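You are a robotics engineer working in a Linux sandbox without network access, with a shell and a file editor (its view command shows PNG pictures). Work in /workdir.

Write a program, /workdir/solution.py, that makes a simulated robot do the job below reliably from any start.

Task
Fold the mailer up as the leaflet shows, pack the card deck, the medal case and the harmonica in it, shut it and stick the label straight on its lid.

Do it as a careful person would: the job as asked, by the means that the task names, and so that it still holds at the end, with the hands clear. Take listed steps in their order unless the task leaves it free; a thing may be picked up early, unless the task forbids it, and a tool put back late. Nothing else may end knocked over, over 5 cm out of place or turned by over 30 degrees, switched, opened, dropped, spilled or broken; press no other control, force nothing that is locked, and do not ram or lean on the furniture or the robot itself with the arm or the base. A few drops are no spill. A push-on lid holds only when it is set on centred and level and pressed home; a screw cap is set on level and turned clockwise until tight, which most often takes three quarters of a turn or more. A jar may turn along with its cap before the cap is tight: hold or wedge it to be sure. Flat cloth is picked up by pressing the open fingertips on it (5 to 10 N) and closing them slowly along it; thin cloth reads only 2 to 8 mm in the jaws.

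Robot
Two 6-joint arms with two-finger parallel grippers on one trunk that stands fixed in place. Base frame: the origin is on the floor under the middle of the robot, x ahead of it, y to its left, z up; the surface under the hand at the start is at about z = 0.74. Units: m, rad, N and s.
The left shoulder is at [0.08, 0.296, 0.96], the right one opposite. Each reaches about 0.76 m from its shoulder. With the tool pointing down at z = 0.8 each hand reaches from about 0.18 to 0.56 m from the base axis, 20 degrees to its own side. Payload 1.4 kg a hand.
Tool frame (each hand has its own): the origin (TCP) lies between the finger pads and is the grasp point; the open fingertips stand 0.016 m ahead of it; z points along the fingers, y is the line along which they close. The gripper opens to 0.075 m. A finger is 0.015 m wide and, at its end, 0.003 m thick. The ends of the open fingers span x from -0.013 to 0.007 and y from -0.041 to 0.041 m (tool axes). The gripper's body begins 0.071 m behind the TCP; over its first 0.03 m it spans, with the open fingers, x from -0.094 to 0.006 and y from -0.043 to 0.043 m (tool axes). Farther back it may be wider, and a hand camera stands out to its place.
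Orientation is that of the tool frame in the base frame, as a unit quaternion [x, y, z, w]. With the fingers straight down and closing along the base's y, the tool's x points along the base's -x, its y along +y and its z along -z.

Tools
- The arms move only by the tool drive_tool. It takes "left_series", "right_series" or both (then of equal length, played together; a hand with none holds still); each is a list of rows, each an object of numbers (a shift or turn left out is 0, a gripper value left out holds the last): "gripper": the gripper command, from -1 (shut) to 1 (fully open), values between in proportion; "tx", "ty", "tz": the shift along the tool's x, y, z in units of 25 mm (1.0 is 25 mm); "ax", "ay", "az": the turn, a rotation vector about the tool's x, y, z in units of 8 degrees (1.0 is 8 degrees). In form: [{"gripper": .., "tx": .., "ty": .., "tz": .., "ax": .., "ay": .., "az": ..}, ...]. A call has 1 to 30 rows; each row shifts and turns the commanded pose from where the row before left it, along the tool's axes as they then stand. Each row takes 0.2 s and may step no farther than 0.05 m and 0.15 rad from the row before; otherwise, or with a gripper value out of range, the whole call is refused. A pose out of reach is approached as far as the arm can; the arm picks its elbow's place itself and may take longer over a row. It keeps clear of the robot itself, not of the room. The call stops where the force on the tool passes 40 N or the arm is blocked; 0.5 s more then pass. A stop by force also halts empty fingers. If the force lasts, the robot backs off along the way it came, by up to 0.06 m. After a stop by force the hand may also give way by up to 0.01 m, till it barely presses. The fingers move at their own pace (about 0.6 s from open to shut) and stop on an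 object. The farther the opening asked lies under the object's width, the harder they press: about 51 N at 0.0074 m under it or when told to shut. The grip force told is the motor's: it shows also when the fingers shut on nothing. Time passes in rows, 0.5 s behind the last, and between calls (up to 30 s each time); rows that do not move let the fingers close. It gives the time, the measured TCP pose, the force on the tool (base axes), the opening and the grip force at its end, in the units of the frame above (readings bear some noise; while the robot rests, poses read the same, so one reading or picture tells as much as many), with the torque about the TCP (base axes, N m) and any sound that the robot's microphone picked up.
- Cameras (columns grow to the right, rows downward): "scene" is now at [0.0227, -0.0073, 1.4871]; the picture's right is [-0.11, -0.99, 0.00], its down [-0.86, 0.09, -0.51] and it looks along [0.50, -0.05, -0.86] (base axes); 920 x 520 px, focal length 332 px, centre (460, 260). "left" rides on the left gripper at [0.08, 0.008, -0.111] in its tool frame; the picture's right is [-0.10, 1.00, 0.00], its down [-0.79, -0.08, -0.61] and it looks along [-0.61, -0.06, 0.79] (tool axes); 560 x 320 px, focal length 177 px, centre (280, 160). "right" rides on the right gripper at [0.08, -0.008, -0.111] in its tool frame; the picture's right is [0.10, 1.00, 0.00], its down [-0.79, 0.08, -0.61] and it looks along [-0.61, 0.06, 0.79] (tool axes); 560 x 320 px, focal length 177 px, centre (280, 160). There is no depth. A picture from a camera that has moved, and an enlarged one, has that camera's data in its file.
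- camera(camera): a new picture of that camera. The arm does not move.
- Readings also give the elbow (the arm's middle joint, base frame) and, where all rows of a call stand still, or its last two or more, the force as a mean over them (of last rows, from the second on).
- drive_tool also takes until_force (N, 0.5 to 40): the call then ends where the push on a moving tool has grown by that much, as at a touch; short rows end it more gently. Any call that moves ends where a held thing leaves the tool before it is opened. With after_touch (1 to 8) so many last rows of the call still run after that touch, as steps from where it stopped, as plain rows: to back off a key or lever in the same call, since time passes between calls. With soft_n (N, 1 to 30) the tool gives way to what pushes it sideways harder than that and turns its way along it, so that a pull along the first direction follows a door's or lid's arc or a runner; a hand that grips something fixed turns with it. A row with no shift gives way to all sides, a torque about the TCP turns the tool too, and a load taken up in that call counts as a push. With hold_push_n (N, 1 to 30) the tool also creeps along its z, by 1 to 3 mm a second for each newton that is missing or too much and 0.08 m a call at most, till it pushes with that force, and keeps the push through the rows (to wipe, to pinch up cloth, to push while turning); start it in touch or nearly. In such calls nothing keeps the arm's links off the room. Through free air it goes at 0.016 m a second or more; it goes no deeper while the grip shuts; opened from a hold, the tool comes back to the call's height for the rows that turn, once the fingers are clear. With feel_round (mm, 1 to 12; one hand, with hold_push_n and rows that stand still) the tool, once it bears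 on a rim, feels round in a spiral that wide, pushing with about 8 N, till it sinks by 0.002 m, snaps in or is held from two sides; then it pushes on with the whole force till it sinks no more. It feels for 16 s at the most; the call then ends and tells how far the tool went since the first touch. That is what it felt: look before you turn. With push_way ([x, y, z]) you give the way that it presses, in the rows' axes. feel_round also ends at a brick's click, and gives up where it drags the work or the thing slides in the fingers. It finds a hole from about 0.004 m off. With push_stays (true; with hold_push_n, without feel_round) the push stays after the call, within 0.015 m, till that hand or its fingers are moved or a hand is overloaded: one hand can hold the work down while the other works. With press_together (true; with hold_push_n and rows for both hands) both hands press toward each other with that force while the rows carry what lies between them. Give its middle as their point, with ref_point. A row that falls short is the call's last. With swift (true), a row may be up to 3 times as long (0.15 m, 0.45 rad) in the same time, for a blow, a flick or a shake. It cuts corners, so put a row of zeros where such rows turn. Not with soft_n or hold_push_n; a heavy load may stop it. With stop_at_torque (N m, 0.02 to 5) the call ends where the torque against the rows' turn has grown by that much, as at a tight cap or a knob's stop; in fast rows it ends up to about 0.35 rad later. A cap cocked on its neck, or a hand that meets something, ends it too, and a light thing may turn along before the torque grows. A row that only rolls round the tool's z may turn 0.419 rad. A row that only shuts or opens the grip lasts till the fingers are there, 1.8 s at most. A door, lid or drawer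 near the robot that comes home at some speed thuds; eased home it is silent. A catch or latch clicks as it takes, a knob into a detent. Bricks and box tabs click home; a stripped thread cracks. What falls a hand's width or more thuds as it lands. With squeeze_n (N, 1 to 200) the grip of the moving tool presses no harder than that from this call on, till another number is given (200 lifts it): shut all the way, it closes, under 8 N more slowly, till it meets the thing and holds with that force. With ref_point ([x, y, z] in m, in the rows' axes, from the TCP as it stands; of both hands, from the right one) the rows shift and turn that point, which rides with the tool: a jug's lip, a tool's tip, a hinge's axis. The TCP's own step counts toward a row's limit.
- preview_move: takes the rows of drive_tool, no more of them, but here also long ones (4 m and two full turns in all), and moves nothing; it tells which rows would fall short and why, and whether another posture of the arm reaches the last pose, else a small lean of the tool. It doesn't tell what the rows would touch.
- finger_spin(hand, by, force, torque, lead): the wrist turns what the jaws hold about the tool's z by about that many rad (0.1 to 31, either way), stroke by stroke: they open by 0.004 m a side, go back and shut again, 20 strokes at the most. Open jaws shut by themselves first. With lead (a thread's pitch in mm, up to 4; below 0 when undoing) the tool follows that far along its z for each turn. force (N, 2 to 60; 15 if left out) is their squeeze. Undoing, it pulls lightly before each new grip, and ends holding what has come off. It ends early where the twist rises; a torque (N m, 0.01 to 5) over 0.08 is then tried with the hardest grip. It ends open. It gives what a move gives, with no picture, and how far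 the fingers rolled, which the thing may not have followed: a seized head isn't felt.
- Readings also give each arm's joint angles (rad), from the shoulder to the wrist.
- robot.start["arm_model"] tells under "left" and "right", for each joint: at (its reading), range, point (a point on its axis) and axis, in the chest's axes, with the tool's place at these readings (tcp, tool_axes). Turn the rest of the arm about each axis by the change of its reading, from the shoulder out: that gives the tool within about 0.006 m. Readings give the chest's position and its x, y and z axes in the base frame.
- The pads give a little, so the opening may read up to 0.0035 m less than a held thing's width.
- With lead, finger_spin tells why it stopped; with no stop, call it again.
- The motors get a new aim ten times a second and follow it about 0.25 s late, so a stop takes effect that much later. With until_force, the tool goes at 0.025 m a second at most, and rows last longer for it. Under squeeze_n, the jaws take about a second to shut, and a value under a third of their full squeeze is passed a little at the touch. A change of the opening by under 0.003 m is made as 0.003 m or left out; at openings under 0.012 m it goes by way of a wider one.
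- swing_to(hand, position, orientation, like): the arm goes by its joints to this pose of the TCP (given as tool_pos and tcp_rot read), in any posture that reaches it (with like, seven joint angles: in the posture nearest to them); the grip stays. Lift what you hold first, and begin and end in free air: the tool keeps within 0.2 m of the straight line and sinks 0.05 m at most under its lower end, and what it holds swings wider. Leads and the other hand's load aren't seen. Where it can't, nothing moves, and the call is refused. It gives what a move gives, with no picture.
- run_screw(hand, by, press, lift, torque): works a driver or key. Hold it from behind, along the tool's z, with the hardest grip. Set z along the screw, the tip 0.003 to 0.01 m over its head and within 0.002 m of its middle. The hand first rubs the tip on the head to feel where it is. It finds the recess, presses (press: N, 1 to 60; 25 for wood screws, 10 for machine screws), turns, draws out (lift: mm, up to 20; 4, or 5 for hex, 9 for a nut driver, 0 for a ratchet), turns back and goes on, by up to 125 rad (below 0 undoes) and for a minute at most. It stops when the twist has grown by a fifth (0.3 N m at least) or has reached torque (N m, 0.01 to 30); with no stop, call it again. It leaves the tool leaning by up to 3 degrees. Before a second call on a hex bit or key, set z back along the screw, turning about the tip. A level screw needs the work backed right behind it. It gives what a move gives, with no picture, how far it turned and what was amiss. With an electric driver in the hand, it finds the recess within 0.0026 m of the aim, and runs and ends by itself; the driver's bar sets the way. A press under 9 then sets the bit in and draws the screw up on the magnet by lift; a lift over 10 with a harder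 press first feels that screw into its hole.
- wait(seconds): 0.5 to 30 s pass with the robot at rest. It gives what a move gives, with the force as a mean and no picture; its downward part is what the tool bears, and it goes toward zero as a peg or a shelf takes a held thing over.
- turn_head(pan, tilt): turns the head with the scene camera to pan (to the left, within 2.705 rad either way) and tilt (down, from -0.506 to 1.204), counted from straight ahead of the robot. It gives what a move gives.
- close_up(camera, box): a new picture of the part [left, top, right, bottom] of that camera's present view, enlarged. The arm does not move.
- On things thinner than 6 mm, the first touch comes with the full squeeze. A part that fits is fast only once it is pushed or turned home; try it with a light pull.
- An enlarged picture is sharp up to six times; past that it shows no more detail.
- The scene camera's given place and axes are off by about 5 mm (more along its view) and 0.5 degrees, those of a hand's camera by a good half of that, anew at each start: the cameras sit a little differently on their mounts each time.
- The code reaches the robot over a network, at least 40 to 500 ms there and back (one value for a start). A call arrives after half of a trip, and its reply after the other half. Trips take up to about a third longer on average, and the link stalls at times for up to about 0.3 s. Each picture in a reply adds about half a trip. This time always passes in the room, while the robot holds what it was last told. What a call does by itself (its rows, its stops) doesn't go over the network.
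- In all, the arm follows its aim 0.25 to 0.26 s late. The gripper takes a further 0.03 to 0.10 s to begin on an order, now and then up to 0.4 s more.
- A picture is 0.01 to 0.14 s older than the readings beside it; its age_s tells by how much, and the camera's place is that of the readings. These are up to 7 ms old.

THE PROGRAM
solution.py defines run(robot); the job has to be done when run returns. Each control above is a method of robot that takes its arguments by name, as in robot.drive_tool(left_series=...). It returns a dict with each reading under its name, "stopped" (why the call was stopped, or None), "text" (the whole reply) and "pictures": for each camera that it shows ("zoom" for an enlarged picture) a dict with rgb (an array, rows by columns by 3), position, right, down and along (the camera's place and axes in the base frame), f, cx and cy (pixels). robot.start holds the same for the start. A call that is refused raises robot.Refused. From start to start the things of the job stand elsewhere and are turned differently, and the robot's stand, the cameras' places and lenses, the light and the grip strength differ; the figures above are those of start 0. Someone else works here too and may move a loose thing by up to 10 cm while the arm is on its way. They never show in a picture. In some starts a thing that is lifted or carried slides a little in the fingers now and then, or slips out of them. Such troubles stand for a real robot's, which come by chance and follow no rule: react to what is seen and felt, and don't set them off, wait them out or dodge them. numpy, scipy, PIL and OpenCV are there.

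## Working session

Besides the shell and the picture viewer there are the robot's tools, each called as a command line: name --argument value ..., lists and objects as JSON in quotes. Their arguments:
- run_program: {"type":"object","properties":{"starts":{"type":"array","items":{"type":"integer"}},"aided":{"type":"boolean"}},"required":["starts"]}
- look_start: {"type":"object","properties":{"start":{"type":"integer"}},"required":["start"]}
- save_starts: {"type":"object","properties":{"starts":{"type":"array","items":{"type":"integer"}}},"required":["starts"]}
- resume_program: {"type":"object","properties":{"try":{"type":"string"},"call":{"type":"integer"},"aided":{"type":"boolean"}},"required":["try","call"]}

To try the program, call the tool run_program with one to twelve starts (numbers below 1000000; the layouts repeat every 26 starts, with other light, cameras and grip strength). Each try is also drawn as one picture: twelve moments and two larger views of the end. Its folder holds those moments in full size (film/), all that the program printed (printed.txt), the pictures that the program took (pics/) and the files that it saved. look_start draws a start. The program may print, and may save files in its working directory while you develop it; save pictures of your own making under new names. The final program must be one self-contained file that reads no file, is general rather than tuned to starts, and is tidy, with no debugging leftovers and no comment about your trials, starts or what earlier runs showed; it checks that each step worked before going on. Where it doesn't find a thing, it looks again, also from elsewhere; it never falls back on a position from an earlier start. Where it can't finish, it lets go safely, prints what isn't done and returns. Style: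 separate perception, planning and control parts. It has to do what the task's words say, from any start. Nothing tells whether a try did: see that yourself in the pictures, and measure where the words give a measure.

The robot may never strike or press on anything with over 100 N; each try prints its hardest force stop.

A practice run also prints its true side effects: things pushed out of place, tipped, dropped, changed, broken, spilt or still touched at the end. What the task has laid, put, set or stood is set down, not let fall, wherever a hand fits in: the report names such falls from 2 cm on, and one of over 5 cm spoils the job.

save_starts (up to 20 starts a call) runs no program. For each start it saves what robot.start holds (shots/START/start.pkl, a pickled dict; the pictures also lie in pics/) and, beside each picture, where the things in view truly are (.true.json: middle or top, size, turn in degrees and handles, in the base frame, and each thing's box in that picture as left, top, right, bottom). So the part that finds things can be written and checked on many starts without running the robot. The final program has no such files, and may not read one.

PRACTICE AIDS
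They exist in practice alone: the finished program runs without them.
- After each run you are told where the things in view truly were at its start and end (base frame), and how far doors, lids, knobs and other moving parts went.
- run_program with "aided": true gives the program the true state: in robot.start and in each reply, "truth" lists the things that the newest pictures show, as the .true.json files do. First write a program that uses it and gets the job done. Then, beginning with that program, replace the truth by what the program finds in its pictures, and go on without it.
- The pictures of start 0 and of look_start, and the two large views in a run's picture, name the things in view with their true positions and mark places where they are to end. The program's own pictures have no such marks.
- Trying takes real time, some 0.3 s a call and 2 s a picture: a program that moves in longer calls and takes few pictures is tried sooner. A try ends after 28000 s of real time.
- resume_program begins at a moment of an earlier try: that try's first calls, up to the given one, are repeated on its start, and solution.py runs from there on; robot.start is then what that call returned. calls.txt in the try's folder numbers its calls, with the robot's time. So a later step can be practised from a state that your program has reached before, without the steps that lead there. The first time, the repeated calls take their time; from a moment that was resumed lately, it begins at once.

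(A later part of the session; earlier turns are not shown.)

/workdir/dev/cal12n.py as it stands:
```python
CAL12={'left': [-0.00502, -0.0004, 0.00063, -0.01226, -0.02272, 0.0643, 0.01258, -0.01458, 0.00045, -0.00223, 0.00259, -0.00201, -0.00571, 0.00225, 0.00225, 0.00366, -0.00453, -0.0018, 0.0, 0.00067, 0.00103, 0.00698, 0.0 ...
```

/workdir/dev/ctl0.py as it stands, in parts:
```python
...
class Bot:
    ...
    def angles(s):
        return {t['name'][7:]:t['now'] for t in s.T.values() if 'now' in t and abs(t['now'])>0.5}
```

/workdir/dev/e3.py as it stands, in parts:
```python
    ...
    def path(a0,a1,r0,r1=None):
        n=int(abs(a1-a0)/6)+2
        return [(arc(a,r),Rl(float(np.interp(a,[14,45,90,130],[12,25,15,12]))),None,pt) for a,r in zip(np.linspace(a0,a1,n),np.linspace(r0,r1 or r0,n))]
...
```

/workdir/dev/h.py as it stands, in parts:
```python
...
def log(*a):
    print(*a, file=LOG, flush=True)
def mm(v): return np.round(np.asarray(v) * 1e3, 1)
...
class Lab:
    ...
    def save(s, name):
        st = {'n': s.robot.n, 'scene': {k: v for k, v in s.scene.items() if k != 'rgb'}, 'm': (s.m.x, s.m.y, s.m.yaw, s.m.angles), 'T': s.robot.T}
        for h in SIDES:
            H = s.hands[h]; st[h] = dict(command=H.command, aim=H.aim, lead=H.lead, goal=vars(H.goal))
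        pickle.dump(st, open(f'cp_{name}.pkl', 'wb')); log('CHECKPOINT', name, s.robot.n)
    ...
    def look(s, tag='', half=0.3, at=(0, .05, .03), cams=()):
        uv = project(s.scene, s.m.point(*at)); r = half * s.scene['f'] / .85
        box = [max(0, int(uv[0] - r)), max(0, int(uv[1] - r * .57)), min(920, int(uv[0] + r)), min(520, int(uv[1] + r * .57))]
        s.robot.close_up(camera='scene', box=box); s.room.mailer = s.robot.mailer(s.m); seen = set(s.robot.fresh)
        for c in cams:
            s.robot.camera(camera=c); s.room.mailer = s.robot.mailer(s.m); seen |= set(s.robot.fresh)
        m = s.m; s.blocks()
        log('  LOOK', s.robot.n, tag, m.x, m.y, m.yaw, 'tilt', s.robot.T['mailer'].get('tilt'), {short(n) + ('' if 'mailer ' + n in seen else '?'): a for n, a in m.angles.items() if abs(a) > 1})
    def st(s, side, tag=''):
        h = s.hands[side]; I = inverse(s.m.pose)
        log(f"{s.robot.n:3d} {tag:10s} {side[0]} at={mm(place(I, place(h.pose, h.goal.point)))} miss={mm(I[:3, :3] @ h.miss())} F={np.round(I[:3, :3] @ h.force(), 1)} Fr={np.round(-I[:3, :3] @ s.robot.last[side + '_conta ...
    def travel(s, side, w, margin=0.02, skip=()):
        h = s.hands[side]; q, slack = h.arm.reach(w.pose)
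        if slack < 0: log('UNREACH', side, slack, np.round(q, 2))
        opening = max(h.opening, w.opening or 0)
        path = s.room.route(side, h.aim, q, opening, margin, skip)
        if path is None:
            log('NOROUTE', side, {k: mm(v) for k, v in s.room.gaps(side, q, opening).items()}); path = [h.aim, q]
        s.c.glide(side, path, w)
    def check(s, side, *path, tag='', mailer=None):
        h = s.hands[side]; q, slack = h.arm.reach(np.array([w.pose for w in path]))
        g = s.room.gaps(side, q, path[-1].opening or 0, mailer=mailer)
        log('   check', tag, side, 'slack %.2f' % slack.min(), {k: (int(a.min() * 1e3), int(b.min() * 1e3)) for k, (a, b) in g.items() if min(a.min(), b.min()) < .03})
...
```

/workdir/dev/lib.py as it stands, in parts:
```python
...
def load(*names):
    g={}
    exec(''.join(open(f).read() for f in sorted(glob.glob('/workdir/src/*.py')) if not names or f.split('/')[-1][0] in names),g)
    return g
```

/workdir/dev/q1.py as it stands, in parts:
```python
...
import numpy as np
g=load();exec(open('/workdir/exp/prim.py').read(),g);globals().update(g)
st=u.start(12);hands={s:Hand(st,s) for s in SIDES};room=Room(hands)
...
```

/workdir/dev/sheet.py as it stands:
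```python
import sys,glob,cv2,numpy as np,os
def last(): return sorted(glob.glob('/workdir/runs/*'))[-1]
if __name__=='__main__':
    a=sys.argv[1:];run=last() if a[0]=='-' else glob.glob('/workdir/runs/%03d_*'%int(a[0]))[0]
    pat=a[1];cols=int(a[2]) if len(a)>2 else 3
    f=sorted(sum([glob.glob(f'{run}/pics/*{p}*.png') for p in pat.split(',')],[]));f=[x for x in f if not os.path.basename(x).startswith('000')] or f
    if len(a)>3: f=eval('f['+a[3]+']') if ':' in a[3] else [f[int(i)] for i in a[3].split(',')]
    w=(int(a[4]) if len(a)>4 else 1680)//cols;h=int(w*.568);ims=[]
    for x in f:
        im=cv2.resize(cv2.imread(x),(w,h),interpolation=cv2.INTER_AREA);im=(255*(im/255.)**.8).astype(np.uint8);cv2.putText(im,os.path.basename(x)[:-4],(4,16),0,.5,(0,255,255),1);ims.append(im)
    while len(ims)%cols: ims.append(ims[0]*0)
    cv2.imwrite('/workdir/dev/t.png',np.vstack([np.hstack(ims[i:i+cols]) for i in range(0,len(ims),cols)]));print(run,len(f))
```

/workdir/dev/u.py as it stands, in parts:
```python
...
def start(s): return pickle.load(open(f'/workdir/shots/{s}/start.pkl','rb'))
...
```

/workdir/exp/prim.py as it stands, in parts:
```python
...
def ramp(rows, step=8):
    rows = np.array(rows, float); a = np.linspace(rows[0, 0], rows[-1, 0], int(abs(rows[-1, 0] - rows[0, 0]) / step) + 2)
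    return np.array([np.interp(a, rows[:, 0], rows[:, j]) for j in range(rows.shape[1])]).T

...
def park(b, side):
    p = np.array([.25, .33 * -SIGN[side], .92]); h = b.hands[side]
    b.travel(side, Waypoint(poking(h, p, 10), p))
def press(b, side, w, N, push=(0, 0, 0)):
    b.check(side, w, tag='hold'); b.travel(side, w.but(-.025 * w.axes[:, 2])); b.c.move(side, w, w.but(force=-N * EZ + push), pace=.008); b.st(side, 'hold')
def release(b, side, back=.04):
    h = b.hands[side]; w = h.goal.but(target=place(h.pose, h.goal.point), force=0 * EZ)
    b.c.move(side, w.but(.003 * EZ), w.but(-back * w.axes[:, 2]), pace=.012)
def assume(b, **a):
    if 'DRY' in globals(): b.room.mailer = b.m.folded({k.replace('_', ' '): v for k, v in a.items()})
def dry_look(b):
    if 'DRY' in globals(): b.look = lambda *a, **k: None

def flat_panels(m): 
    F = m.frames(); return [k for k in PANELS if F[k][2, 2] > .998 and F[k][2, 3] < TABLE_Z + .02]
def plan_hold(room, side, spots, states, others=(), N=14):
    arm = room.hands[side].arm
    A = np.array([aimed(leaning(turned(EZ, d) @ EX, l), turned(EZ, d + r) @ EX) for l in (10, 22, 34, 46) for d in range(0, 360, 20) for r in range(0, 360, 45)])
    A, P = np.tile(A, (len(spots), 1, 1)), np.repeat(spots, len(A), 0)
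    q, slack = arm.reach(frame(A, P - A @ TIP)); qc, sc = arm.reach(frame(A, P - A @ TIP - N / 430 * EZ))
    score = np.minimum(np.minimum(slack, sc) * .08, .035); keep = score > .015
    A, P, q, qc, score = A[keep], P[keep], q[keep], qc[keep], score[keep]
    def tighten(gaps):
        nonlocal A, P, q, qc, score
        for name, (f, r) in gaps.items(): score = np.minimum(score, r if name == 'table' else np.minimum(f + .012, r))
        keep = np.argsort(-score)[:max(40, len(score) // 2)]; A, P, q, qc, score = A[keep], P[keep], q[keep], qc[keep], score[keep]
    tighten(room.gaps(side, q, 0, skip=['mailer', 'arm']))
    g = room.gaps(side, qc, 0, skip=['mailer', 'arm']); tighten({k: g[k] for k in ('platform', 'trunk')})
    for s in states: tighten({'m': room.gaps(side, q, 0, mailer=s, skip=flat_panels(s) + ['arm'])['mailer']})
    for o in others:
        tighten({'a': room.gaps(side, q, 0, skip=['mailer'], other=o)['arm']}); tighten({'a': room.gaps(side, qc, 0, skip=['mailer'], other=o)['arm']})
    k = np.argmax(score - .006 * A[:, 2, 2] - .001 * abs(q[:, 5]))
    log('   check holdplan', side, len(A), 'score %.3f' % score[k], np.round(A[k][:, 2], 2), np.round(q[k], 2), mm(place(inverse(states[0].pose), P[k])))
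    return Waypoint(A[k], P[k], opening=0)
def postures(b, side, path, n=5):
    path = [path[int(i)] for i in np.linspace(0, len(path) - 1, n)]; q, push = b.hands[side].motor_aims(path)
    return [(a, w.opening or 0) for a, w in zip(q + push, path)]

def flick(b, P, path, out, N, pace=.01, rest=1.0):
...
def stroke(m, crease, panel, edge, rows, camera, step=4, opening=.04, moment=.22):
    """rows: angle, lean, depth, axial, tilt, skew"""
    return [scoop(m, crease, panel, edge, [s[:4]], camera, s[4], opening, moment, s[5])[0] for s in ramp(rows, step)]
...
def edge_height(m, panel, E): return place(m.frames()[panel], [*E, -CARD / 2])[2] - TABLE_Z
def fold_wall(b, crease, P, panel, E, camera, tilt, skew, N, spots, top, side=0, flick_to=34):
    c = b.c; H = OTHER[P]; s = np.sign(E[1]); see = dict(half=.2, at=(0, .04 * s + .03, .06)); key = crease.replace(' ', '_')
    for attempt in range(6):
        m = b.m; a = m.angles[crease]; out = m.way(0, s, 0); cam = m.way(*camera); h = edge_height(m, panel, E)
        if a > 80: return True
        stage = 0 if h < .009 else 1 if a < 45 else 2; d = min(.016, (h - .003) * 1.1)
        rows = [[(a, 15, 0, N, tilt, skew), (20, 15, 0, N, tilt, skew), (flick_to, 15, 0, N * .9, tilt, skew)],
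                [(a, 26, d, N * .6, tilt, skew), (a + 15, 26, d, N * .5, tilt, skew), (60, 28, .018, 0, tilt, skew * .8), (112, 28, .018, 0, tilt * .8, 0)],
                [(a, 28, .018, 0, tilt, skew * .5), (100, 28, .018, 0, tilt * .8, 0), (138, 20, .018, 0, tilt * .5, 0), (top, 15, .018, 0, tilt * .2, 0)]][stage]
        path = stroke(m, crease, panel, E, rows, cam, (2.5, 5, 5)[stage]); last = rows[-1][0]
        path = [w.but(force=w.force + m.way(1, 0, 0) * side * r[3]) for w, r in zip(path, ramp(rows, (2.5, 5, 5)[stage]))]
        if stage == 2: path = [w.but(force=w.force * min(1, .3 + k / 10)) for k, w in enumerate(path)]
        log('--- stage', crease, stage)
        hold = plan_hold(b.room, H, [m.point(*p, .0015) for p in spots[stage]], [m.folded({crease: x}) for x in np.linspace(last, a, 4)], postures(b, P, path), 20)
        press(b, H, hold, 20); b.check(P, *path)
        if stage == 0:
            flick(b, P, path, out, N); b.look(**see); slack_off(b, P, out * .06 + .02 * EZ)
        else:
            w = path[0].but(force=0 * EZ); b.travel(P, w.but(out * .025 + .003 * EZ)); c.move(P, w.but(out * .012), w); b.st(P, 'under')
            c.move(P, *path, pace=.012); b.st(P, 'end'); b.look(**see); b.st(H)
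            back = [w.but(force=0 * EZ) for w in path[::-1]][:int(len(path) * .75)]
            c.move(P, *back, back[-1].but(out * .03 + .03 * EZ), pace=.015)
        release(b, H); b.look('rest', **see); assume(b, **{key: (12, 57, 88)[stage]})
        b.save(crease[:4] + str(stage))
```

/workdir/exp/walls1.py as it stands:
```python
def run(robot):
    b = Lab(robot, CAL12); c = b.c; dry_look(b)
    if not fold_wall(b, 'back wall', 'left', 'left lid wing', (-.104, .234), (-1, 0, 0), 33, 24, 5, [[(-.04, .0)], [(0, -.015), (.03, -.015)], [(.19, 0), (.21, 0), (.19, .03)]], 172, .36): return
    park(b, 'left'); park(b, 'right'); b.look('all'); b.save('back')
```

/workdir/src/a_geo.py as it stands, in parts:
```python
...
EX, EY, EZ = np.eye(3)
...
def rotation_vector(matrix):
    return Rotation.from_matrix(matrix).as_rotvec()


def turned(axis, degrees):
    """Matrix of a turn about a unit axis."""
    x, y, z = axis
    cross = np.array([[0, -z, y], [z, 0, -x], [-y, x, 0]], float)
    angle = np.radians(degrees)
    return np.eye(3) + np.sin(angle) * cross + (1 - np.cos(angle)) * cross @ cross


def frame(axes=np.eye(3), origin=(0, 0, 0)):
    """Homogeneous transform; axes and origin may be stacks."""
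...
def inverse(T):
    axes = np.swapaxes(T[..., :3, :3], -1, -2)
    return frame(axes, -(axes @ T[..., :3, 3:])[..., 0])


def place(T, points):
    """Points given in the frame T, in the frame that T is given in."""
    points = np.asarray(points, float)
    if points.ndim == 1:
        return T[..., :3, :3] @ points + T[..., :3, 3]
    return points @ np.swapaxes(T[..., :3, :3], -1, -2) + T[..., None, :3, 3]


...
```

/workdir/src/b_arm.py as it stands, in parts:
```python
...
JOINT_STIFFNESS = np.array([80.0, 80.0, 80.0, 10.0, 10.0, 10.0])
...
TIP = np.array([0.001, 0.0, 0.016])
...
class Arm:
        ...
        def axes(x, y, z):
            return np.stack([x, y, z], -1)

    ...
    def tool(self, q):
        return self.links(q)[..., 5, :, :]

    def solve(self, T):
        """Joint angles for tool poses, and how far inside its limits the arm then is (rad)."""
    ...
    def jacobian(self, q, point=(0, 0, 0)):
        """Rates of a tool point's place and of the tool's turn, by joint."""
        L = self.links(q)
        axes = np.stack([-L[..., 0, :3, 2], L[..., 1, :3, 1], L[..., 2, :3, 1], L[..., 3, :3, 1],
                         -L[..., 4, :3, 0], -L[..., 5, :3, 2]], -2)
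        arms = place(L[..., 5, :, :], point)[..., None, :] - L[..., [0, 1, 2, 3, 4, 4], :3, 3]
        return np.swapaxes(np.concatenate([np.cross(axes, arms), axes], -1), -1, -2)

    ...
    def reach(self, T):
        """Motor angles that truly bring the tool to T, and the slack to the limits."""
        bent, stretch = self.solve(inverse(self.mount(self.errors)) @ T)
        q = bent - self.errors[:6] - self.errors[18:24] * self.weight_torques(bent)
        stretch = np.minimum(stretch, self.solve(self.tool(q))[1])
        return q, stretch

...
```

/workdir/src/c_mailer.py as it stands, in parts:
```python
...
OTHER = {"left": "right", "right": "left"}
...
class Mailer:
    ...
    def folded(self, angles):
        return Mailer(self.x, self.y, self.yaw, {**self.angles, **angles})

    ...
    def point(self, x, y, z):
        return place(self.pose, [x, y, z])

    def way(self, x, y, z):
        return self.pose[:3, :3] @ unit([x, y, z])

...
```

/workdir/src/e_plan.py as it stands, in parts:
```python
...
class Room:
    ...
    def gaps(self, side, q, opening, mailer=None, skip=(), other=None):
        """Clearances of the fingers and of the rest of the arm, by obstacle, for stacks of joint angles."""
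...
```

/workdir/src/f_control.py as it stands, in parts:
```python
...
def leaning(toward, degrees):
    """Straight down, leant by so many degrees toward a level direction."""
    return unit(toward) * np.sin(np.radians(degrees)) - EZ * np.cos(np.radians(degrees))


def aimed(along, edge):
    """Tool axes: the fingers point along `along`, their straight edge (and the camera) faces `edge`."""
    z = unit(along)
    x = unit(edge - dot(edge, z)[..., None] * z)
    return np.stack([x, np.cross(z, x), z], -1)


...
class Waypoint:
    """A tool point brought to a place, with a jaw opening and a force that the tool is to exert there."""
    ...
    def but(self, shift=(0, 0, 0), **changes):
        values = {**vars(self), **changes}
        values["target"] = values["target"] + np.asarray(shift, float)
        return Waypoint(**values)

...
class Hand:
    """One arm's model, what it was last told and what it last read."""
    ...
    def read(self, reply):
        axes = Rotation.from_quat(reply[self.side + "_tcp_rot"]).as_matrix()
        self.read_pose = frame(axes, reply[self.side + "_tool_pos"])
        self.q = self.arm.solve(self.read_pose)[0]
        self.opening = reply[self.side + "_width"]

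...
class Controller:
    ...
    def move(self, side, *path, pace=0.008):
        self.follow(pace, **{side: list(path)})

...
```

```bash
cd /workdir && cat > dev/q2.py <<'E'
import sys;sys.path.insert(0,'/workdir/dev');import lib,u,numpy as np
g=lib.load();globals().update(g);exec(open('/workdir/dev/cal12n.py').read())
h=Hand(u.start(12),'right');h.arm.errors=np.array(CAL12['right'])
for q in ([-0.54,0.72,2.33,-0.64,1.71,-1.48],[-0.7,1.,1.22,0.81,1.67,-0.46]):
    q=np.array(q);J=h.arm.jacobian(q,TIP)[:3]
    for N in (10,15,20):
        d=J.T@(-N*EZ)/JOINT_STIFFNESS;D=inverse(h.arm.tool(q))@h.arm.tool(q+d)
        print(N,np.round(d,2),'shift %.3f turn %.2f'%(np.linalg.norm(D[:3,3]),np.linalg.norm(rotation_vector(D[:3,:3]))))
E
python3 dev/q2.py
```

```text
10 [ 0.    0.05  0.03  0.16 -0.05  0.03] shift 0.077 turn 0.25
15 [ 0.    0.08  0.05  0.24 -0.08  0.05] shift 0.115 turn 0.38
20 [ 0.    0.1   0.06  0.33 -0.1   0.06] shift 0.152 turn 0.50
10 [ 0.    0.06  0.03 -0.01 -0.04  0.01] shift 0.037 turn 0.08
15 [ 0.    0.08  0.04 -0.02 -0.06  0.01] shift 0.055 turn 0.12
20 [ 0.    0.11  0.05 -0.02 -0.08  0.01] shift 0.073 turn 0.16
```

```bash
cd /workdir
python3 - <<'E'
s=open('exp/prim.py').read()
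i=s.index('def plan_hold');j=s.index('def postures')
s=s[:i]+'''def plan_hold(room, side, spots, states, others=(), N=20):
    arm = room.hands[side].arm
    A = np.array([aimed(leaning(turned(EZ, d) @ EX, l), turned(EZ, d + r) @ EX) for l in (10, 20, 30, 40) for d in range(0, 360, 20) for r in range(0, 360, 30)])
    A, P = np.tile(A, (len(spots), 1, 1)), np.repeat(spots, len(A), 0)
    q, slack = arm.reach(frame(A, P - A @ TIP)); keep = slack > .15; A, P, q, slack = A[keep], P[keep], q[keep], slack[keep]
    give = -arm.jacobian(q, TIP)[:, 2] / JOINT_STIFFNESS; F = np.minimum(N, .2 / abs(give).max(1)); qc = q + give * F[:, None]
    score = np.minimum(np.minimum(slack, arm.solve(arm.tool(qc))[1]) * .08, .025)
    def tighten(gaps):
        nonlocal A, P, q, qc, score, F
        for name, (f, r) in gaps.items(): score = np.minimum(score, r if name == 'table' else np.minimum(f + .008, r))
        keep = np.argsort(-score - F * .0005)[:max(60, len(score) // 2)]; A, P, q, qc, score, F = A[keep], P[keep], q[keep], qc[keep], score[keep], F[keep]
    tighten(room.gaps(side, q, 0, skip=['mailer', 'arm']))
    g = room.gaps(side, qc, 0, skip=['mailer', 'arm']); tighten({k: g[k] for k in ('platform', 'trunk')})
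    for s in states: tighten({'m': room.gaps(side, q, 0, mailer=s, skip=flat_panels(s) + ['arm'])['mailer']})
    for o in others:
        tighten({'a': room.gaps(side, q, 0, skip=['mailer'], other=o)['arm']}); tighten({'a': room.gaps(side, qc, 0, skip=['mailer'], other=o)['arm']})
    k = np.argmax(score + F * .0005 - .004 * A[:, 2, 2] - .001 * abs(q[:, 5]))
    log('   check holdplan', side, len(A), 'score %.3f F %.0f' % (score[k], F[k]), np.round(A[k][:, 2], 2), np.round(q[k], 2), mm(place(inverse(states[0].pose), P[k])))
    return Waypoint(A[k], P[k], opening=0, force=-F[k] * EZ)
'''+s[j:]
s=s.replace('''def press(b, side, w, N, push=(0, 0, 0)):
    b.check(side, w, tag='hold'); b.travel(side, w.but(-.025 * w.axes[:, 2])); b.c.move(side, w, w.but(force=-N * EZ + push), pace=.008); b.st(side, 'hold')''','''def press(b, side, w):
    free = w.but(force=0 * EZ); b.travel(side, free.but(-.025 * w.axes[:, 2])); b.c.move(side, free, w, pace=.012); b.st(side, 'hold')''')
i=s.index('def fold_wall')
s=s[:i]+'''def lift_path(m, crease, panel, E, rows, cam, side=0, step=4):
    return [w.but(force=w.force + m.way(1, 0, 0) * side * r[3]) for w, r in zip(stroke(m, crease, panel, E, rows, cam, step), ramp(rows, step))]
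def back_off(b, P, path, out):
    back = [w.but(force=0 * EZ) for w in path[::-1]][:int(len(path) * .7):2]
    b.c.move(P, *back, back[-1].but(out * .03 + .03 * EZ), pace=.02)
def raise_wall(b, crease, P, panel, E, camera, tilt, skew, N, spots, top, side=0):
    c = b.c; H = OTHER[P]; s = np.sign(E[1]); see = dict(half=.2, at=(0, .04 * s + .03, .06)); key = crease.replace(' ', '_')
    for attempt in range(6):
        m = b.m; a = m.angles[crease]; out = m.way(0, s, 0); cam = m.way(*camera); h = edge_height(m, panel, E)
        if a > 25: break
        flat = h < .009; d = 0 if flat else min(.016, (h - .003) * 1.1); lean = 15 if flat else 24
        rows = [(a, lean, d, N, tilt, skew), (max(a + 5, 20), lean, d, N, tilt, skew), (35, 24, d, N * .8, tilt, skew), (45, 28, d, N * .5, tilt, skew), (62, 28, .018, 0, tilt, skew * .8), (top, 28, .018, 0, tilt, skew * .3)]
        path = lift_path(m, crease, panel, E, rows, cam, side); log('--- raise', crease, flat); b.check(P, *path)
        if attempt == 0: press(b, H, plan_hold(b.room, H, [m.point(*p, .0015) for p in spots], [m.folded({crease: x}) for x in np.linspace(top, a, 4)], postures(b, P, path)))
        if flat: flick(b, P, path, out, N)
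        else:
            w = path[0].but(force=0 * EZ); b.travel(P, w.but(out * .025 + .003 * EZ)); c.move(P, w.but(out * .012), w); b.st(P, 'under')
            c.move(P, *path, pace=.012); b.st(P, 'end')
        b.look(**see); b.st(H); back_off(b, P, path, out); b.look('rest', **see); assume(b, **{key: top * .55 - 5})
    release(b, H); b.save(crease[:4] + 'up')
def overfold(b, crease, P, panel, E, camera, tilt, skew, spots, top):
    c = b.c; H = OTHER[P]; s = np.sign(E[1]); see = dict(half=.2, at=(0, .04 * s + .03, .06)); key = crease.replace(' ', '_')
    m = b.m; a = m.angles[crease]; out = m.way(0, s, 0)
    rows = [(a, 28, .018, 0, tilt, skew * .5), (100, 28, .018, 0, tilt * .8, 0), (138, 20, .018, 0, tilt * .5, 0), (top, 15, .018, 0, tilt * .2, 0)]
    path = lift_path(m, crease, panel, E, rows, m.way(*camera), 0, 5); path = [w.but(force=w.force * min(1, .3 + k / 10)) for k, w in enumerate(path)]
    log('--- over', crease); b.check(P, *path)
    press(b, H, plan_hold(b.room, H, [m.point(*p, .0015) for p in spots], [m.folded({crease: x}) for x in np.linspace(top, a, 4)], postures(b, P, path)))
    w = path[0].but(force=0 * EZ); b.travel(P, w.but(out * .025 + .003 * EZ)); c.move(P, w); b.st(P, 'under')
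    c.move(P, *path, pace=.015); b.st(P, 'end'); b.look(**see); b.st(H); back_off(b, P, path, out); release(b, H)
    b.look('rest', **see); assume(b, **{key: 88}); b.save(crease[:4] + 'over')
'''
open('exp/prim.py','w').write(s)
open('exp/walls1.py','w').write('''def run(robot):
    b = Lab(robot, CAL12); c = b.c; dry_look(b)
    A = ('back wall', 'left', 'left lid wing', (-.104, .234), (-1, 0, 0), 33, 24)
    raise_wall(b, *A, 5, [(-.04, -.02), (-.02, -.03), (0, -.04), (-.04, -.045)], 85, .36)
    overfold(b, *A, [(.19, 0), (.21, 0), (.19, .03)], 172)
    A = ('front wall', 'right', 'front wall', (.045, -.1315), (1, 0, 0), 0, 0)
    raise_wall(b, *A, 6.5, [(-.08, 0), (-.06, 0), (-.08, -.015)], 75)
    overfold(b, *A, [(-.165, .03), (-.19, 0), (-.21, 0)], 165)
    park(b, 'left'); park(b, 'right'); b.look('all'); b.save('walls')
''')
E
dev/mk prim+walls1 12 21:dragged
```

```text
resume runs/021_start12 call 14Traceback (most recent call last):
  File "/workdir/dev/fake.py", line 26, in <module>
    g['run'](r)
    ~~~~~~~~^^^
  File "/workdir/solution.py", line 855, in run
    raise_wall(b, *A, 5, [(-.04, -.02), (-.02, -.03), (0, -.04), (-.04, -.045)], 85, .36)
    ~~~~~~~~~~^^^^^^^^^^^^^^^^^^^^^^^^^^^^^^^^^^^^^^^^^^^^^^^^^^^^^^^^^^^^^^^^^^^^^^^^^^^
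  File "/workdir/solution.py", line 834, in raise_wall
    if attempt == 0: press(b, H, plan_hold(b.room, H, [m.point(*p, .0015) for p in spots], [m.folded({crease: x}) for x in np.linspace(top, a, 4)], postures(b, P, path)))
                                 ~~~~~~~~~^^^^^^^^^^^^^^^^^^^^^^^^^^^^^^^^^^^^^^^^^^^^^^^^^^^^^^^^^^^^^^^^^^^^^^^^^^^^^^^^^^^^^^^^^^^^^^^^^^^^^^^^^^^^^^^^^^^^^^^^^^^^^^^
  File "/workdir/solution.py", line 787, in plan_hold
    give = -arm.jacobian(q, TIP)[:, 2] / JOINT_STIFFNESS; F = np.minimum(N, .2 / abs(give).max(1)); qc = q + give * F[:, None]
            ~~~~~~~~~~~~^^^^^^^^
  File "/workdir/solution.py", line 181, in jacobian
    arms = place(L[..., 5, :, :], point)[..., None, :] - L[..., [0, 1, 2, 3, 4, 4], :3, 3]
           ~~~~~~~~~~~~~~~~~~~~~~~~~~~~~~~~~~~~~~~~~~~~^~~~~~~~~~~~~~~~~~~~~~~~~~~~~~~~~~~
ValueError: operands could not be broadcast together with shapes (1518,1,3) (6,1518,3) 
```

```bash
cd /workdir && sed -i 's/- L\[..., \[0, 1, 2, 3, 4, 4\], :3, 3\]/- L[..., :3, 3][..., [0, 1, 2, 3, 4, 4], :]/' src/b_arm.py && grep -n "arms = " src/b_arm.py && dev/mk prim+walls1 12 21:dragged
```

```text
115:        arms = place(L[..., 5, :, :], point)[..., None, :] - L[..., :3, 3][..., [0, 1, 2, 3, 4, 4], :]
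   check  left slack 0.62 {'table': (0, 51), 'mailer': (0, 72)}
   check holdplan right 60 score 0.025 F 20 [ 0.09  0.49 -0.87] [-0.64  0.7   1.88  0.22  1.96  0.08] [-40.  -45.    1.5]
   check  left slack 0.65 {'table': (24, 103), 'platform': (63, 25), 'mailer': (0, 39), 'arm': (-18, -14)}
   check holdplan right 60 score 0.025 F 20 [ 0.25  0.43 -0.87] [-0.16  1.11  1.11  0.63  2.   -0.31] [190.   30.    1.5]
   check  right slack 0.50 {'table': (0, 78), 'mailer': (0, 81)}
   check holdplan left 60 score -0.012 F 20 [ 0.5   0.   -0.87] [ 0.72  0.5   2.24 -0.    1.91  1.18] [-80.    0.    1.5]
   check  right slack 0.50 {'table': (16, 95), 'mailer': (-4, -3)}
   check holdplan left 60 score 0.025 F 20 [-0.17 -0.3  -0.94] [0.22 0.58 2.19 0.5  1.25 0.63] [-210.    -0.     1.5]
 rows 535
resume runs/021_start12 call 14
```

```bash
cd /workdir && python3 - <<'E'
s=open('exp/prim.py').read()
s=s.replace("    return Waypoint(A[k], P[k], opening=0, force=-F[k] * EZ)","""    if score[k] < .015: log('   check   why', {n: mm(np.min(v)) for n, v in room.gaps(side, qc[k], 0, skip=['mailer', 'arm']).items() if n in ('platform', 'trunk')}, [mm(room.gaps(side, q[k], 0, mailer=s, skip=flat_panels(s) + ['arm'])['mailer']).tolist() for s in states], [[mm(np.min(room.gaps(side, x[k], 0, skip=['mailer'], other=o)['arm'])) for x in (q, qc)] for o in others])
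    return Waypoint(A[k], P[k], opening=0, force=-F[k] * EZ)""")
s=s.replace("def lift_path(m, crease, panel, E, rows, cam, side=0, step=4):\n    return [w.but(force=w.force + m.way(1, 0, 0) * side * r[3]) for w, r in zip(stroke(m, crease, panel, E, rows, cam, step), ramp(rows, step))]","def lift_path(m, crease, panel, E, rows, cam, side=0, step=4, opening=.04):\n    return [w.but(force=w.force + m.way(1, 0, 0) * side * r[3]) for w, r in zip(stroke(m, crease, panel, E, rows, cam, step, opening), ramp(rows, step))]")
s=s.replace("m.way(*camera), 0, 5);","m.way(*camera), 0, 5, .026);")
s=s.replace("log('--- over', crease); b.check(P, *path)","log('--- over', crease); b.check(P, *path, mailer=m.folded({crease: 0}))")
open('exp/prim.py','w').write(s)
E
sed -i 's/^def mm(v): return.*/def mm(v): return np.round(np.asarray(v) * 1e3, 1) if np.ndim(v) else round(float(v) * 1e3, 1)/' dev/h.py; dev/mk prim+walls1 12 21:dragged
```

```text
   check  left slack 0.62 {'table': (0, 51), 'mailer': (0, 72)}
   check holdplan right 60 score 0.025 F 20 [ 0.09  0.49 -0.87] [-0.64  0.7   1.88  0.22  1.96  0.08] [-40.  -45.    1.5]
   check  left slack 0.64 {'table': (24, 102), 'mailer': (21, 99), 'arm': (-22, -14)}
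   check holdplan right 60 score 0.025 F 20 [ 0.25  0.43 -0.87] [-0.16  1.11  1.11  0.63  2.   -0.31] [190.   30.    1.5]
   check  right slack 0.50 {'table': (0, 78), 'mailer': (0, 81)}
   check holdplan left 60 score -0.012 F 20 [ 0.5   0.   -0.87] [ 0.72  0.5   2.24 -0.    1.91  1.18] [-80.    0.    1.5]
   check   why {'platform': 29.3, 'trunk': 80.7} [[1.1, 6.9], [1.1, 6.9], [1.1, 6.9], [1.1, 6.9]] [[-0.9, 8.0], [-0.9, -0.1], [5.4, 10.6], [3.7, 9.2], [-12.1, 0.7]]
   check  right slack 0.50 {'table': (16, 91), 'mailer': (13, 3)}
   check holdplan left 60 score 0.025 F 20 [-0.17 -0.3  -0.94] [0.22 0.58 2.19 0.5  1.25 0.63] [-210.    -0.     1.5]
 rows 534
resume runs/021_start12 call 14
```

```bash
cd /workdir && python3 - <<'E'
s=open('exp/prim.py').read()
s=s.replace("def overfold(b, crease, P, panel, E, camera, tilt, skew, spots, top):","def overfold(b, crease, P, panel, E, camera, tilt, skew, spots, top, lean=15):")
s=s.replace("(138, 20, .018, 0, tilt * .5, 0), (top, 15, .018, 0, tilt * .2, 0)]\n    path = lift","(138, lean * .6 + 11, .018, 0, tilt * .5, 0), (top, lean, .018, 0, tilt * .2, 0)]\n    path = lift")
open('exp/prim.py','w').write(s)
s=open('exp/walls1.py').read()
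s=s.replace("(.045, -.1315), (1, 0, 0), 0, 0)","(.07, -.1315), (1, 0, 0), 28, 0)").replace("    overfold(b, *A, [(-.165, .03), (-.19, 0), (-.21, 0)], 165)","    overfold(b, 'front wall', 'right', 'front wall', (.03, -.1315), (1, 0, 0), 0, 0, [(-.165, .03), (-.19, 0), (-.21, 0)], 165, 30)")
s=s.replace("[(-.08, 0), (-.06, 0), (-.08, -.015)]","[(-.08, 0), (-.06, -.02), (-.08, -.015), (-.08, -.03)]")
open('exp/walls1.py','w').write(s)
E
dev/mk prim+walls1 12 21:dragged
```

```text
   check  left slack 0.62 {'table': (0, 51), 'mailer': (0, 72)}
   check holdplan right 60 score 0.025 F 20 [ 0.09  0.49 -0.87] [-0.64  0.7   1.88  0.22  1.96  0.08] [-40.  -45.    1.5]
   check  left slack 0.64 {'table': (24, 102), 'mailer': (21, 99), 'arm': (-22, -14)}
   check holdplan right 60 score 0.025 F 20 [ 0.25  0.43 -0.87] [-0.16  1.11  1.11  0.63  2.   -0.31] [190.   30.    1.5]
   check  right slack 0.11 {'table': (0, 63), 'feeder': (132, 12), 'mailer': (0, 76)}
   check holdplan left 60 score 0.025 F 20 [ 0.17 -0.3  -0.94] [ 0.69  0.58  2.02  0.22  1.45 -0.4 ] [-80.  -15.    1.5]
   check  right slack 0.54 {'table': (16, 79), 'mailer': (13, 55), 'arm': (11, 5)}
   check holdplan left 60 score 0.025 F 20 [-0.17 -0.3  -0.94] [0.22 0.58 2.19 0.5  1.25 0.63] [-210.    -0.     1.5]
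 rows 477
resume runs/021_start12 call 14
```

resume_program --try "021_start12" --call 14 --aided true

```text
start 12: the program crashed; ended at 231 s after 78 calls; force stops 1, the hardest at 44 N; side effects: keepsake box flap is still touched; picture: runs/027_start12/film.png
truly, at the start (base frame, m): mailer middle [0.41, 0.033, 0.741], turned -87.0 degrees; card deck middle [0.47, 0.441, 0.748], turned -139.0 degrees; mailer inside top [0.414, 0.033, 0.743], turned -87.0 degrees; medal case middle [0.597, 0.334, 0.748], turned -174.0 degrees; harmonica middle [0.296, -0.266, 0.748], turned -151.0 degrees; label middle [0.524, -0.319, 0.815], turned -88.0 degrees; mailer left front ear middle [0.31, 0.15, 0.741], turned to -0.0 degrees (shut 90.0, open 0.0); mailer left wall top middle [0.402, 0.208, 0.741], turned to 0.0 degrees (shut 90.0, open 0.0); mailer left inner wall middle [0.4, 0.247, 0.741], turned to 0.0 degrees (shut 90.0, open 0.0); mailer left outer wall middle [0.403, 0.168, 0.741], turned to -0.0 degrees (shut 90.0, open 0.0); mailer right front ear middle [0.321, -0.093, 0.741], turned to -0.0 degrees (shut 90.0, open 0.0); mailer front wall middle [0.315, 0.029, 0.741], turned to -0.0 degrees (shut 90.0, open 0.0); mailer left back ear middle [0.498, 0.159, 0.741], turned to 0.0 degrees (shut 90.0, open 0.0); mailer right outer wall middle [0.416, -0.102, 0.741], turned to -0.0 degrees (shut 90.0, open 0.0); mailer right wall top middle [0.418, -0.142, 0.741], turned to 0.0 degrees (shut 90.0, open 0.0); mailer back wall middle [0.505, 0.037, 0.741], turned to -0.0 degrees (shut 90.0, open 0.0)
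truly, at the end (base frame, m): mailer middle [0.406, -0.005, 0.741], turned -48.0 degrees; card deck middle [0.47, 0.441, 0.748], turned -139.0 degrees; mailer inside top [0.409, -0.002, 0.743], turned -48.0 degrees; medal case middle [0.597, 0.334, 0.748], turned -174.0 degrees; harmonica middle [0.296, -0.266, 0.748], turned -151.0 degrees; label middle [0.524, -0.319, 0.815], turned -88.0 degrees; mailer left wall top middle [0.288, 0.125, 0.742], turned to 0.5 degrees (shut 90.0, open 0.0); mailer tuck flap middle [0.295, -0.105, 0.747], turned to -4.0 degrees (shut 90.0, open 0.0); mailer left back ear middle [0.358, 0.104, 0.776], turned to -47.6 degrees (shut 90.0, open 0.0); mailer left outer wall middle [0.315, 0.095, 0.741], turned to -0.0 degrees (shut 90.0, open 0.0); mailer left inner wall middle [0.262, 0.154, 0.742], turned to -0.0 degrees (shut 90.0, open 0.0); mailer front wall middle [0.335, -0.069, 0.742], turned to 0.0 degrees (shut 90.0, open 0.0); mailer right front ear middle [0.418, -0.158, 0.742], turned to 0.3 degrees (shut 90.0, open 0.0); mailer lid middle [0.361, -0.046, 0.764], turned to 41.8 degrees (shut 90.0, open 0.0); mailer right lid wing middle [0.438, -0.13, 0.764], turned to -0.0 degrees (shut 90.0, open 0.0); mailer left lid wing middle [0.284, 0.039, 0.764], turned to 1.5 degrees (shut 90.0, open 0.0)
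truly, parts that move: mailer left front ear turns from 90 (shut) to 0 (open) degrees: -0 at the start, -0 to -0 on the way, 0 at the end; mailer left wall top turns from 90 (shut) to 0 (open) degrees: 0 at the start, 0 to 0.5 on the way, 0.5 at the end; mailer left inner wall turns from 90 (shut) to 0 (open) degrees: 0 at the start, 0 to 0 on the way, -0 at the end; mailer left outer wall turns from 90 (shut) to 0 (open) degrees: -0 at the start, -0 to 0.6 on the way, -0 at the end; mailer right front ear turns from 90 (shut) to 0 (open) degrees: -0 at the start, -0 to 0.4 on the way, 0.3 at the end; mailer front wall turns from 90 (shut) to 0 (open) degrees: -0 at the start, -0 to 1.5 on the way, 0 at the end; mailer left back ear turns from 90 (shut) to 0 (open) degrees: 0 at the start, -78.8 to 0 on the way, -47.6 at the end; mailer right outer wall turns from 90 (shut) to 0 (open) degrees: -0 at the start, -0 to 0.5 on the way, 0 at the end
Traceback (most recent call last):
  File "solution.py", line 860, in run
    overfold(b, 'front wall', 'right', 'front wall', (.03, -.1315), (1, 0, 0), 0, 0, [(-.165, .03), (-.19, 0), (-.21, 0)], 165, 30)
    ~~~~~~~~^^^^^^^^^^^^^^^^^^^^^^^^^^^^^^^^^^^^^^^^^^^^^^^^^^^^^^^^^^^^^^^^^^^^^^^^^^^^^^^^^^^^^^^^^^^^^^^^^^^^^^^^^^^^^^^^^^^^^^^
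  File "solution.py", line 849, in overfold
    w = path[0].but(force=0 * EZ); b.travel(P, w.but(out * .025 + .003 * EZ)); c.move(P, w); b.st(P, 'under')
                                                                               ~~~~~~^^^^^^
  File "solution.py", line 598, in move
    self.follow(pace, **{side: list(path)})
    ~~~~~~~~~~~^^^^^^^^^^^^^^^^^^^^^^^^^^^^
  File "solution.py", line 547, in follow
    self.play({side: (*self.hands[side].motor_aims(path), path) for side, path in fine.items()})
    ~~~~~~~~~^^^^^^^^^^^^^^^^^^^^^^^^^^^^^^^^^^^^^^^^^^^^^^^^^^^^^^^^^^^^^^^^^^^^^^^^^^^^^^^^^^^
  File "solution.py", line 583, in play
    raise Setback("a move was stopped: " + reply["stopped"])
<run_path>.Setback: a move was stopped: stopped in row 4 (right hand): the force on the tool passed its limit at 44 N (the readings are from after the stop); the commanded pose is now the measured one
```

```bash
cd /workdir && dev/lg && python3 dev/sheet.py - zoom 3 : 1380
```

```text
/workdir/runs/027_start12
--- raise back wall True
 16 hold       r at=[-37.  -48.    0.3] miss=[-3.   3.   1.2] F=[ -0.8   0.6 -20.5] Fr=[ -1.3   0.9 -23. ] w=0.0
 18 down       l at=[-105.3  240.3   -1.6] miss=[1.3 0.7 0.1] F=[ 0.2  0.  -3.6] Fr=[-0.1 -0.7 -4.1] w=39.8
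 19 push       l at=[-103.3  231.9   -1.2] miss=[-0.7  2.1 -0.4] F=[ 0.1 -4.5 -1.7] Fr=[ 0.6 -5.6 -0.7] w=40.3
 21 lift       l at=[-106.4   64.2  155.1] miss=[2.4 7.9 1.1] F=[-0.5  0.2  0.4] Fr=[ 0.5 -0.5  0.7] w=40.1
  LOOK 22  0.413 0.003 -51.0 tilt 0 {'FW': 1.1}
 22            r at=[-36.4 -48.7   0.3] miss=[-2.8  3.1  1.2] F=[ -0.7   0.6 -20.4] Fr=[  0.6   2.1 -22.4] w=0.0
  LOOK 24 rest 0.413 0.003 -51.0 tilt 0 {'FW': 1.1}
--- raise back wall True
 26 down       l at=[-106.   240.3   -1.9] miss=[2.  0.7 1.2] F=[ 0.4 -0.1 -3.6] Fr=[ 1.4  0.5 -4.6] w=39.8
 27 push       l at=[-104.8  230.4   -1.9] miss=[0.8 3.6 0. ] F=[-0.3 -4.7 -0.6] Fr=[ 1.4 -1.6 -1.1] w=40.3
 29 lift       l at=[-103.9   70.8  156.8] miss=[-0.1 -0.8 -1.7] F=[-0.6 -1.3  0.6] Fr=[ 0.5 -2.4 -0.2] w=40.1
  LOOK 30  0.413 0.003 -51.0 tilt 1 {'FW': 1.3, 'BW': 79.0, 'LID': 8.8, 'LLW': 4.3}
 30            r at=[-36.6 -48.9   0.4] miss=[-2.7  3.2  1.1] F=[ -0.8   0.6 -20.7] Fr=[ -0.5   1.6 -22. ] w=0.0
  LOOK 32 rest 0.413 0.003 -51.0 tilt 0 {'FW': 1.3, 'BW': 31.2, 'LLW': 1.4}
CHECKPOINT backup 33
--- over back wall
 35 hold       r at=[209.8  -3.3  -0.5] miss=[0.2 3.3 2. ] F=[ -0.1   0.1 -19.3] Fr=[  0.2  -0.2 -20.9] w=0.0
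 37 under      l at=[-105.2  200.    74. ] miss=[1.2 0.4 0.5] F=[ 0.2 -0.  -0.6] Fr=[-1.  -2.2  0.6] w=25.9
 39 end        l at=[-105.6  -92.    22.8] miss=[ 1.5 -4.5 -0.6] F=[ 0.2 -1.  -1. ] Fr=[ 1.  -1.1 -3.2] w=25.9
  LOOK 40  0.413 0.003 -51.0 tilt 0 {'FW': 1.3, 'BW?': 31.2, 'LID': 54.6, 'LLW': 5.8, 'RBE': -6.7}
 40            r at=[209.8  -3.4  -0.5] miss=[0.2 3.4 2. ] F=[ -0.    0.1 -19.2] Fr=[ -0.5  -0.4 -20.4] w=0.0
  LOOK 43 rest 0.413 0.003 -51.0 tilt 0 {'FW?': 1.3, 'BW?': 31.2, 'LID': 26.7, 'LLW': 1.5, 'RBE': -1.3}
CHECKPOINT backover 43
--- raise front wall True
 45 hold       l at=[-84.8 -12.6  29.5] miss=[  4.8  12.6 -28. ] F=[  2.8   0.7 -34.3] Fr=[  2.8  -1.1 -34.6] w=0.0
 47 down       r at=[  69.4 -137.9    3.7] miss=[ 0.6 -0.6 -3.5] F=[-1.1  1.2 -7.6] Fr=[-1.1 -1.8 -6.4] w=39.8
 48 push       r at=[ 79.1 -77.6  20.9] miss=[ -9.1 -54.  -17.2] F=[-0.2  0.2  0.2] Fr=[ 0.2 -0.1  2.5] w=40.1
 49 lift       r at=[71.8  5.  73.4] miss=[ -1.8 -25.6 -17.6] F=[-0.   0.5 -0.8] Fr=[0.2 1.8 0.3] w=40.1
  LOOK 50  0.408 -0.003 -49.0 tilt 0 {'FW?': 1.3, 'BW': 163.4, 'LID': 23.7, 'LBE': -78.8, 'LLW': 1.5, 'RBE': -78.8}
 50            l at=[-84.7  -7.1  17. ] miss=[  3.5  17.6 -15.5] F=[  1.2   1.7 -27.6] Fr=[  1.5   1.  -28.8] w=0.0
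  LOOK 52 rest 0.408 -0.003 -49.0 tilt 0 {'FW?': 1.3, 'BW': 163.4, 'LID': 23.7, 'TF': -1.4, 'LBE': -78.8, 'LLW': 1.5, 'RBE?': -78.8}
--- raise front wall True
 54 down       r at=[  69.3 -137.8    3.4] miss=[ 0.7 -0.7 -3.2] F=[-0.5  0.6 -6. ] Fr=[ 0.1  0.1 -6.4] w=39.8
 55 push       r at=[ 80.2 -79.2  18.7] miss=[-10.2 -52.4 -15.4] F=[0.  0.2 0.3] Fr=[2.3 3.8 0. ] w=40.1
 56 lift       r at=[72.   3.1 71.3] miss=[ -2.  -25.3 -15.9] F=[ 0.2 -0.6  0.6] Fr=[ 2.   5.7 -0.8] w=40.1
  LOOK 57  0.408 -0.003 -49.0 tilt 0 {'FW?': 1.3, 'BW': 163.4, 'LID': 23.7, 'TF?': -1.4, 'LBE': -78.8, 'LLW': 1.5, 'RBE': -78.8}
 57            l at=[-84.5  -7.   17. ] miss=[  3.3  17.6 -15.5] F=[  1.2   1.7 -27.8] Fr=[  1.4   0.7 -29.7] w=0.0
  LOOK 59 rest 0.408 -0.003 -49.0 tilt 0 {'FW?': 1.3, 'BW': 163.4, 'LID': 23.7, 'TF': -1.4, 'LBE': -78.8, 'LLW': 1.5, 'RBE?': -78.8}
--- raise front wall True
 61 down       r at=[  69.7 -139.9    3.1] miss=[ 0.3  1.4 -3. ] F=[-0.7  0.9 -6.9] Fr=[ 1.5  1.7 -8.2] w=39.8
 62 push       r at=[ 79.2 -80.4  17.8] miss=[ -9.2 -51.1 -14.6] F=[ 0.3 -0.5  1.9] Fr=[ 0.9  1.2 -0.4] w=40.1
 63 lift       r at=[71.9 -0.1 71.9] miss=[ -1.9 -23.4 -16.7] F=[ 0.1 -0.5  0.5] Fr=[ 1.2  3.6 -0.5] w=40.1
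  LOOK 64  0.408 -0.003 -49.0 tilt 0 {'FW?': 1.3, 'BW': 163.4, 'LID': 23.7, 'TF?': -1.4, 'LBE': -78.8, 'LLW': 1.5, 'RBE': -78.8}
 64            l at=[-84.5  -6.8  16.8] miss=[  3.3  17.3 -15.3] F=[  1.2   1.6 -27.7] Fr=[  1.6   0.9 -28.4] w=0.0
  LOOK 66 rest 0.408 -0.003 -49.0 tilt 0 {'FW?': 1.3, 'BW': 163.4, 'LID': 23.7, 'TF': -1.4, 'LBE': -78.8, 'LLW': 1.5, 'RBE?': -78.8}
--- raise front wall True
 68 down       r at=[  69.6 -140.4    2.8] miss=[ 0.4  1.8 -2.7] F=[-0.5  0.7 -6. ] Fr=[ 1.2  2.3 -8.4] w=39.8
 69 push       r at=[ 79.9 -80.4  18.7] miss=[ -9.9 -51.1 -15.9] F=[0.1 0.3 0.3] Fr=[ 1.3  1.3 -0.8] w=40.1
 70 lift       r at=[72.1 -0.1 71.5] miss=[ -2.1 -23.4 -16.5] F=[ 0.2 -1.1  1. ] Fr=[ 0.9  2.7 -1. ] w=40.1
  LOOK 71  0.408 -0.003 -49.0 tilt 0 {'FW?': 1.3, 'BW': 163.4, 'LID': 23.7, 'TF?': -1.4, 'LBE': -78.8, 'LLW': 1.5, 'RBE': -78.8}
 71            l at=[-84.4  -6.6  16.7] miss=[  3.2  17.1 -15.2] F=[  1.2   1.6 -27.6] Fr=[  1.6   1.  -28. ] w=0.0
  LOOK 73 rest 0.408 -0.003 -49.0 tilt 0 {'FW?': 1.3, 'BW': 163.4, 'LID': 23.7, 'TF': -1.4, 'LBE': -78.8, 'LLW': 1.5, 'RBE?': -78.8}
--- raise front wall True
 75 down       r at=[  67.8 -141.2    3. ] miss=[ 2.2  2.7 -2.9] F=[-0.2  0.6 -4.9] Fr=[-0.4 -0.3 -8. ] w=39.8
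 76 push       r at=[ 80.  -81.6  18.4] miss=[-10.  -49.9 -15.3] F=[ 0.2 -0.5  1.7] Fr=[-0.6  0.4  0.6] w=40.1
 77 lift       r at=[72.9 -1.7 71.5] miss=[ -2.9 -22.9 -16.3] F=[ 0.1  0.  -0.5] Fr=[ 0.9  2.1 -0.7] w=40.1
  LOOK 78  0.408 -0.003 -49.0 tilt 0 {'FW?': 1.3, 'BW': 163.4, 'LID': 23.7, 'TF?': -1.4, 'LBE': -78.8, 'LLW': 1.5, 'RBE': -78.8}
 78            l at=[-84.3  -6.5  16.7] miss=[  3.1  17.  -15.2] F=[  1.2   1.6 -27.6] Fr=[  1.3  -0.1 -29.4] w=0.0
  LOOK 80 rest 0.408 -0.003 -49.0 tilt 0 {'FW?': 1.3, 'BW': 163.4, 'LID': 23.7, 'TF': -1.4, 'LBE': -78.8, 'LLW': 1.5, 'RBE?': -78.8}
--- raise front wall True
 82 down       r at=[  69.9 -142.5    2.8] miss=[ 0.1  4.  -2.7] F=[-0.5  0.7 -5.5] Fr=[ 0.5  2.9 -8.3] w=39.8
 83 push       r at=[ 81.2 -81.3  17.5] miss=[-11.2 -50.2 -14.7] F=[ 0.  -0.1  0.8] Fr=[1.1 0.4 0.4] w=40.1
 84 lift       r at=[73.  -2.  70.4] miss=[ -3.  -22.4 -15.4] F=[ 0.1 -0.  -0.3] Fr=[ 0.8  1.  -0.3] w=40.1
  LOOK 85  0.408 -0.003 -49.0 tilt 0 {'FW?': 1.3, 'BW': 163.4, 'LID': 23.7, 'TF?': -1.4, 'LBE': -78.8, 'LLW': 1.5, 'RBE': -78.8}
 85            l at=[-84.3  -6.4  16.8] miss=[  3.1  16.9 -15.3] F=[  1.2   1.6 -27.7] Fr=[  1.6   1.5 -28.2] w=0.0
  LOOK 87 rest 0.408 -0.003 -49.0 tilt 0 {'FW?': 1.3, 'BW': 163.4, 'LID': 23.7, 'TF': -1.4, 'LBE': -78.8, 'LLW': 1.5, 'RBE?': -78.8}
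CHECKPOINT fronup 88
--- over front wall
 90 hold       l at=[-167.5   32.8   -1. ] miss=[ 2.5 -2.8  2.5] F=[  0.5  -1.1 -20.2] Fr=[  1.8   1.1 -22.6] w=0.0
   TEXT 92 stops so far: 1, the hardest at 44 N
   TEXT 92 stopped in row 4 (right hand): the force on the tool passed its limit at 44 N (the readings are from after the stop); the commanded pose is now the measured one
   STOP 92 stopped in row 4 (right hand): the force on the tool passed its limit at 44 N (the readings are from after the stop); the commanded pose is now the measured one
/workdir/runs/027_start12 19
```

```bash
cd /workdir && python3 dev/sheet.py - zoom 3 0:6 1380
```

```text
/workdir/runs/027_start12 6
```

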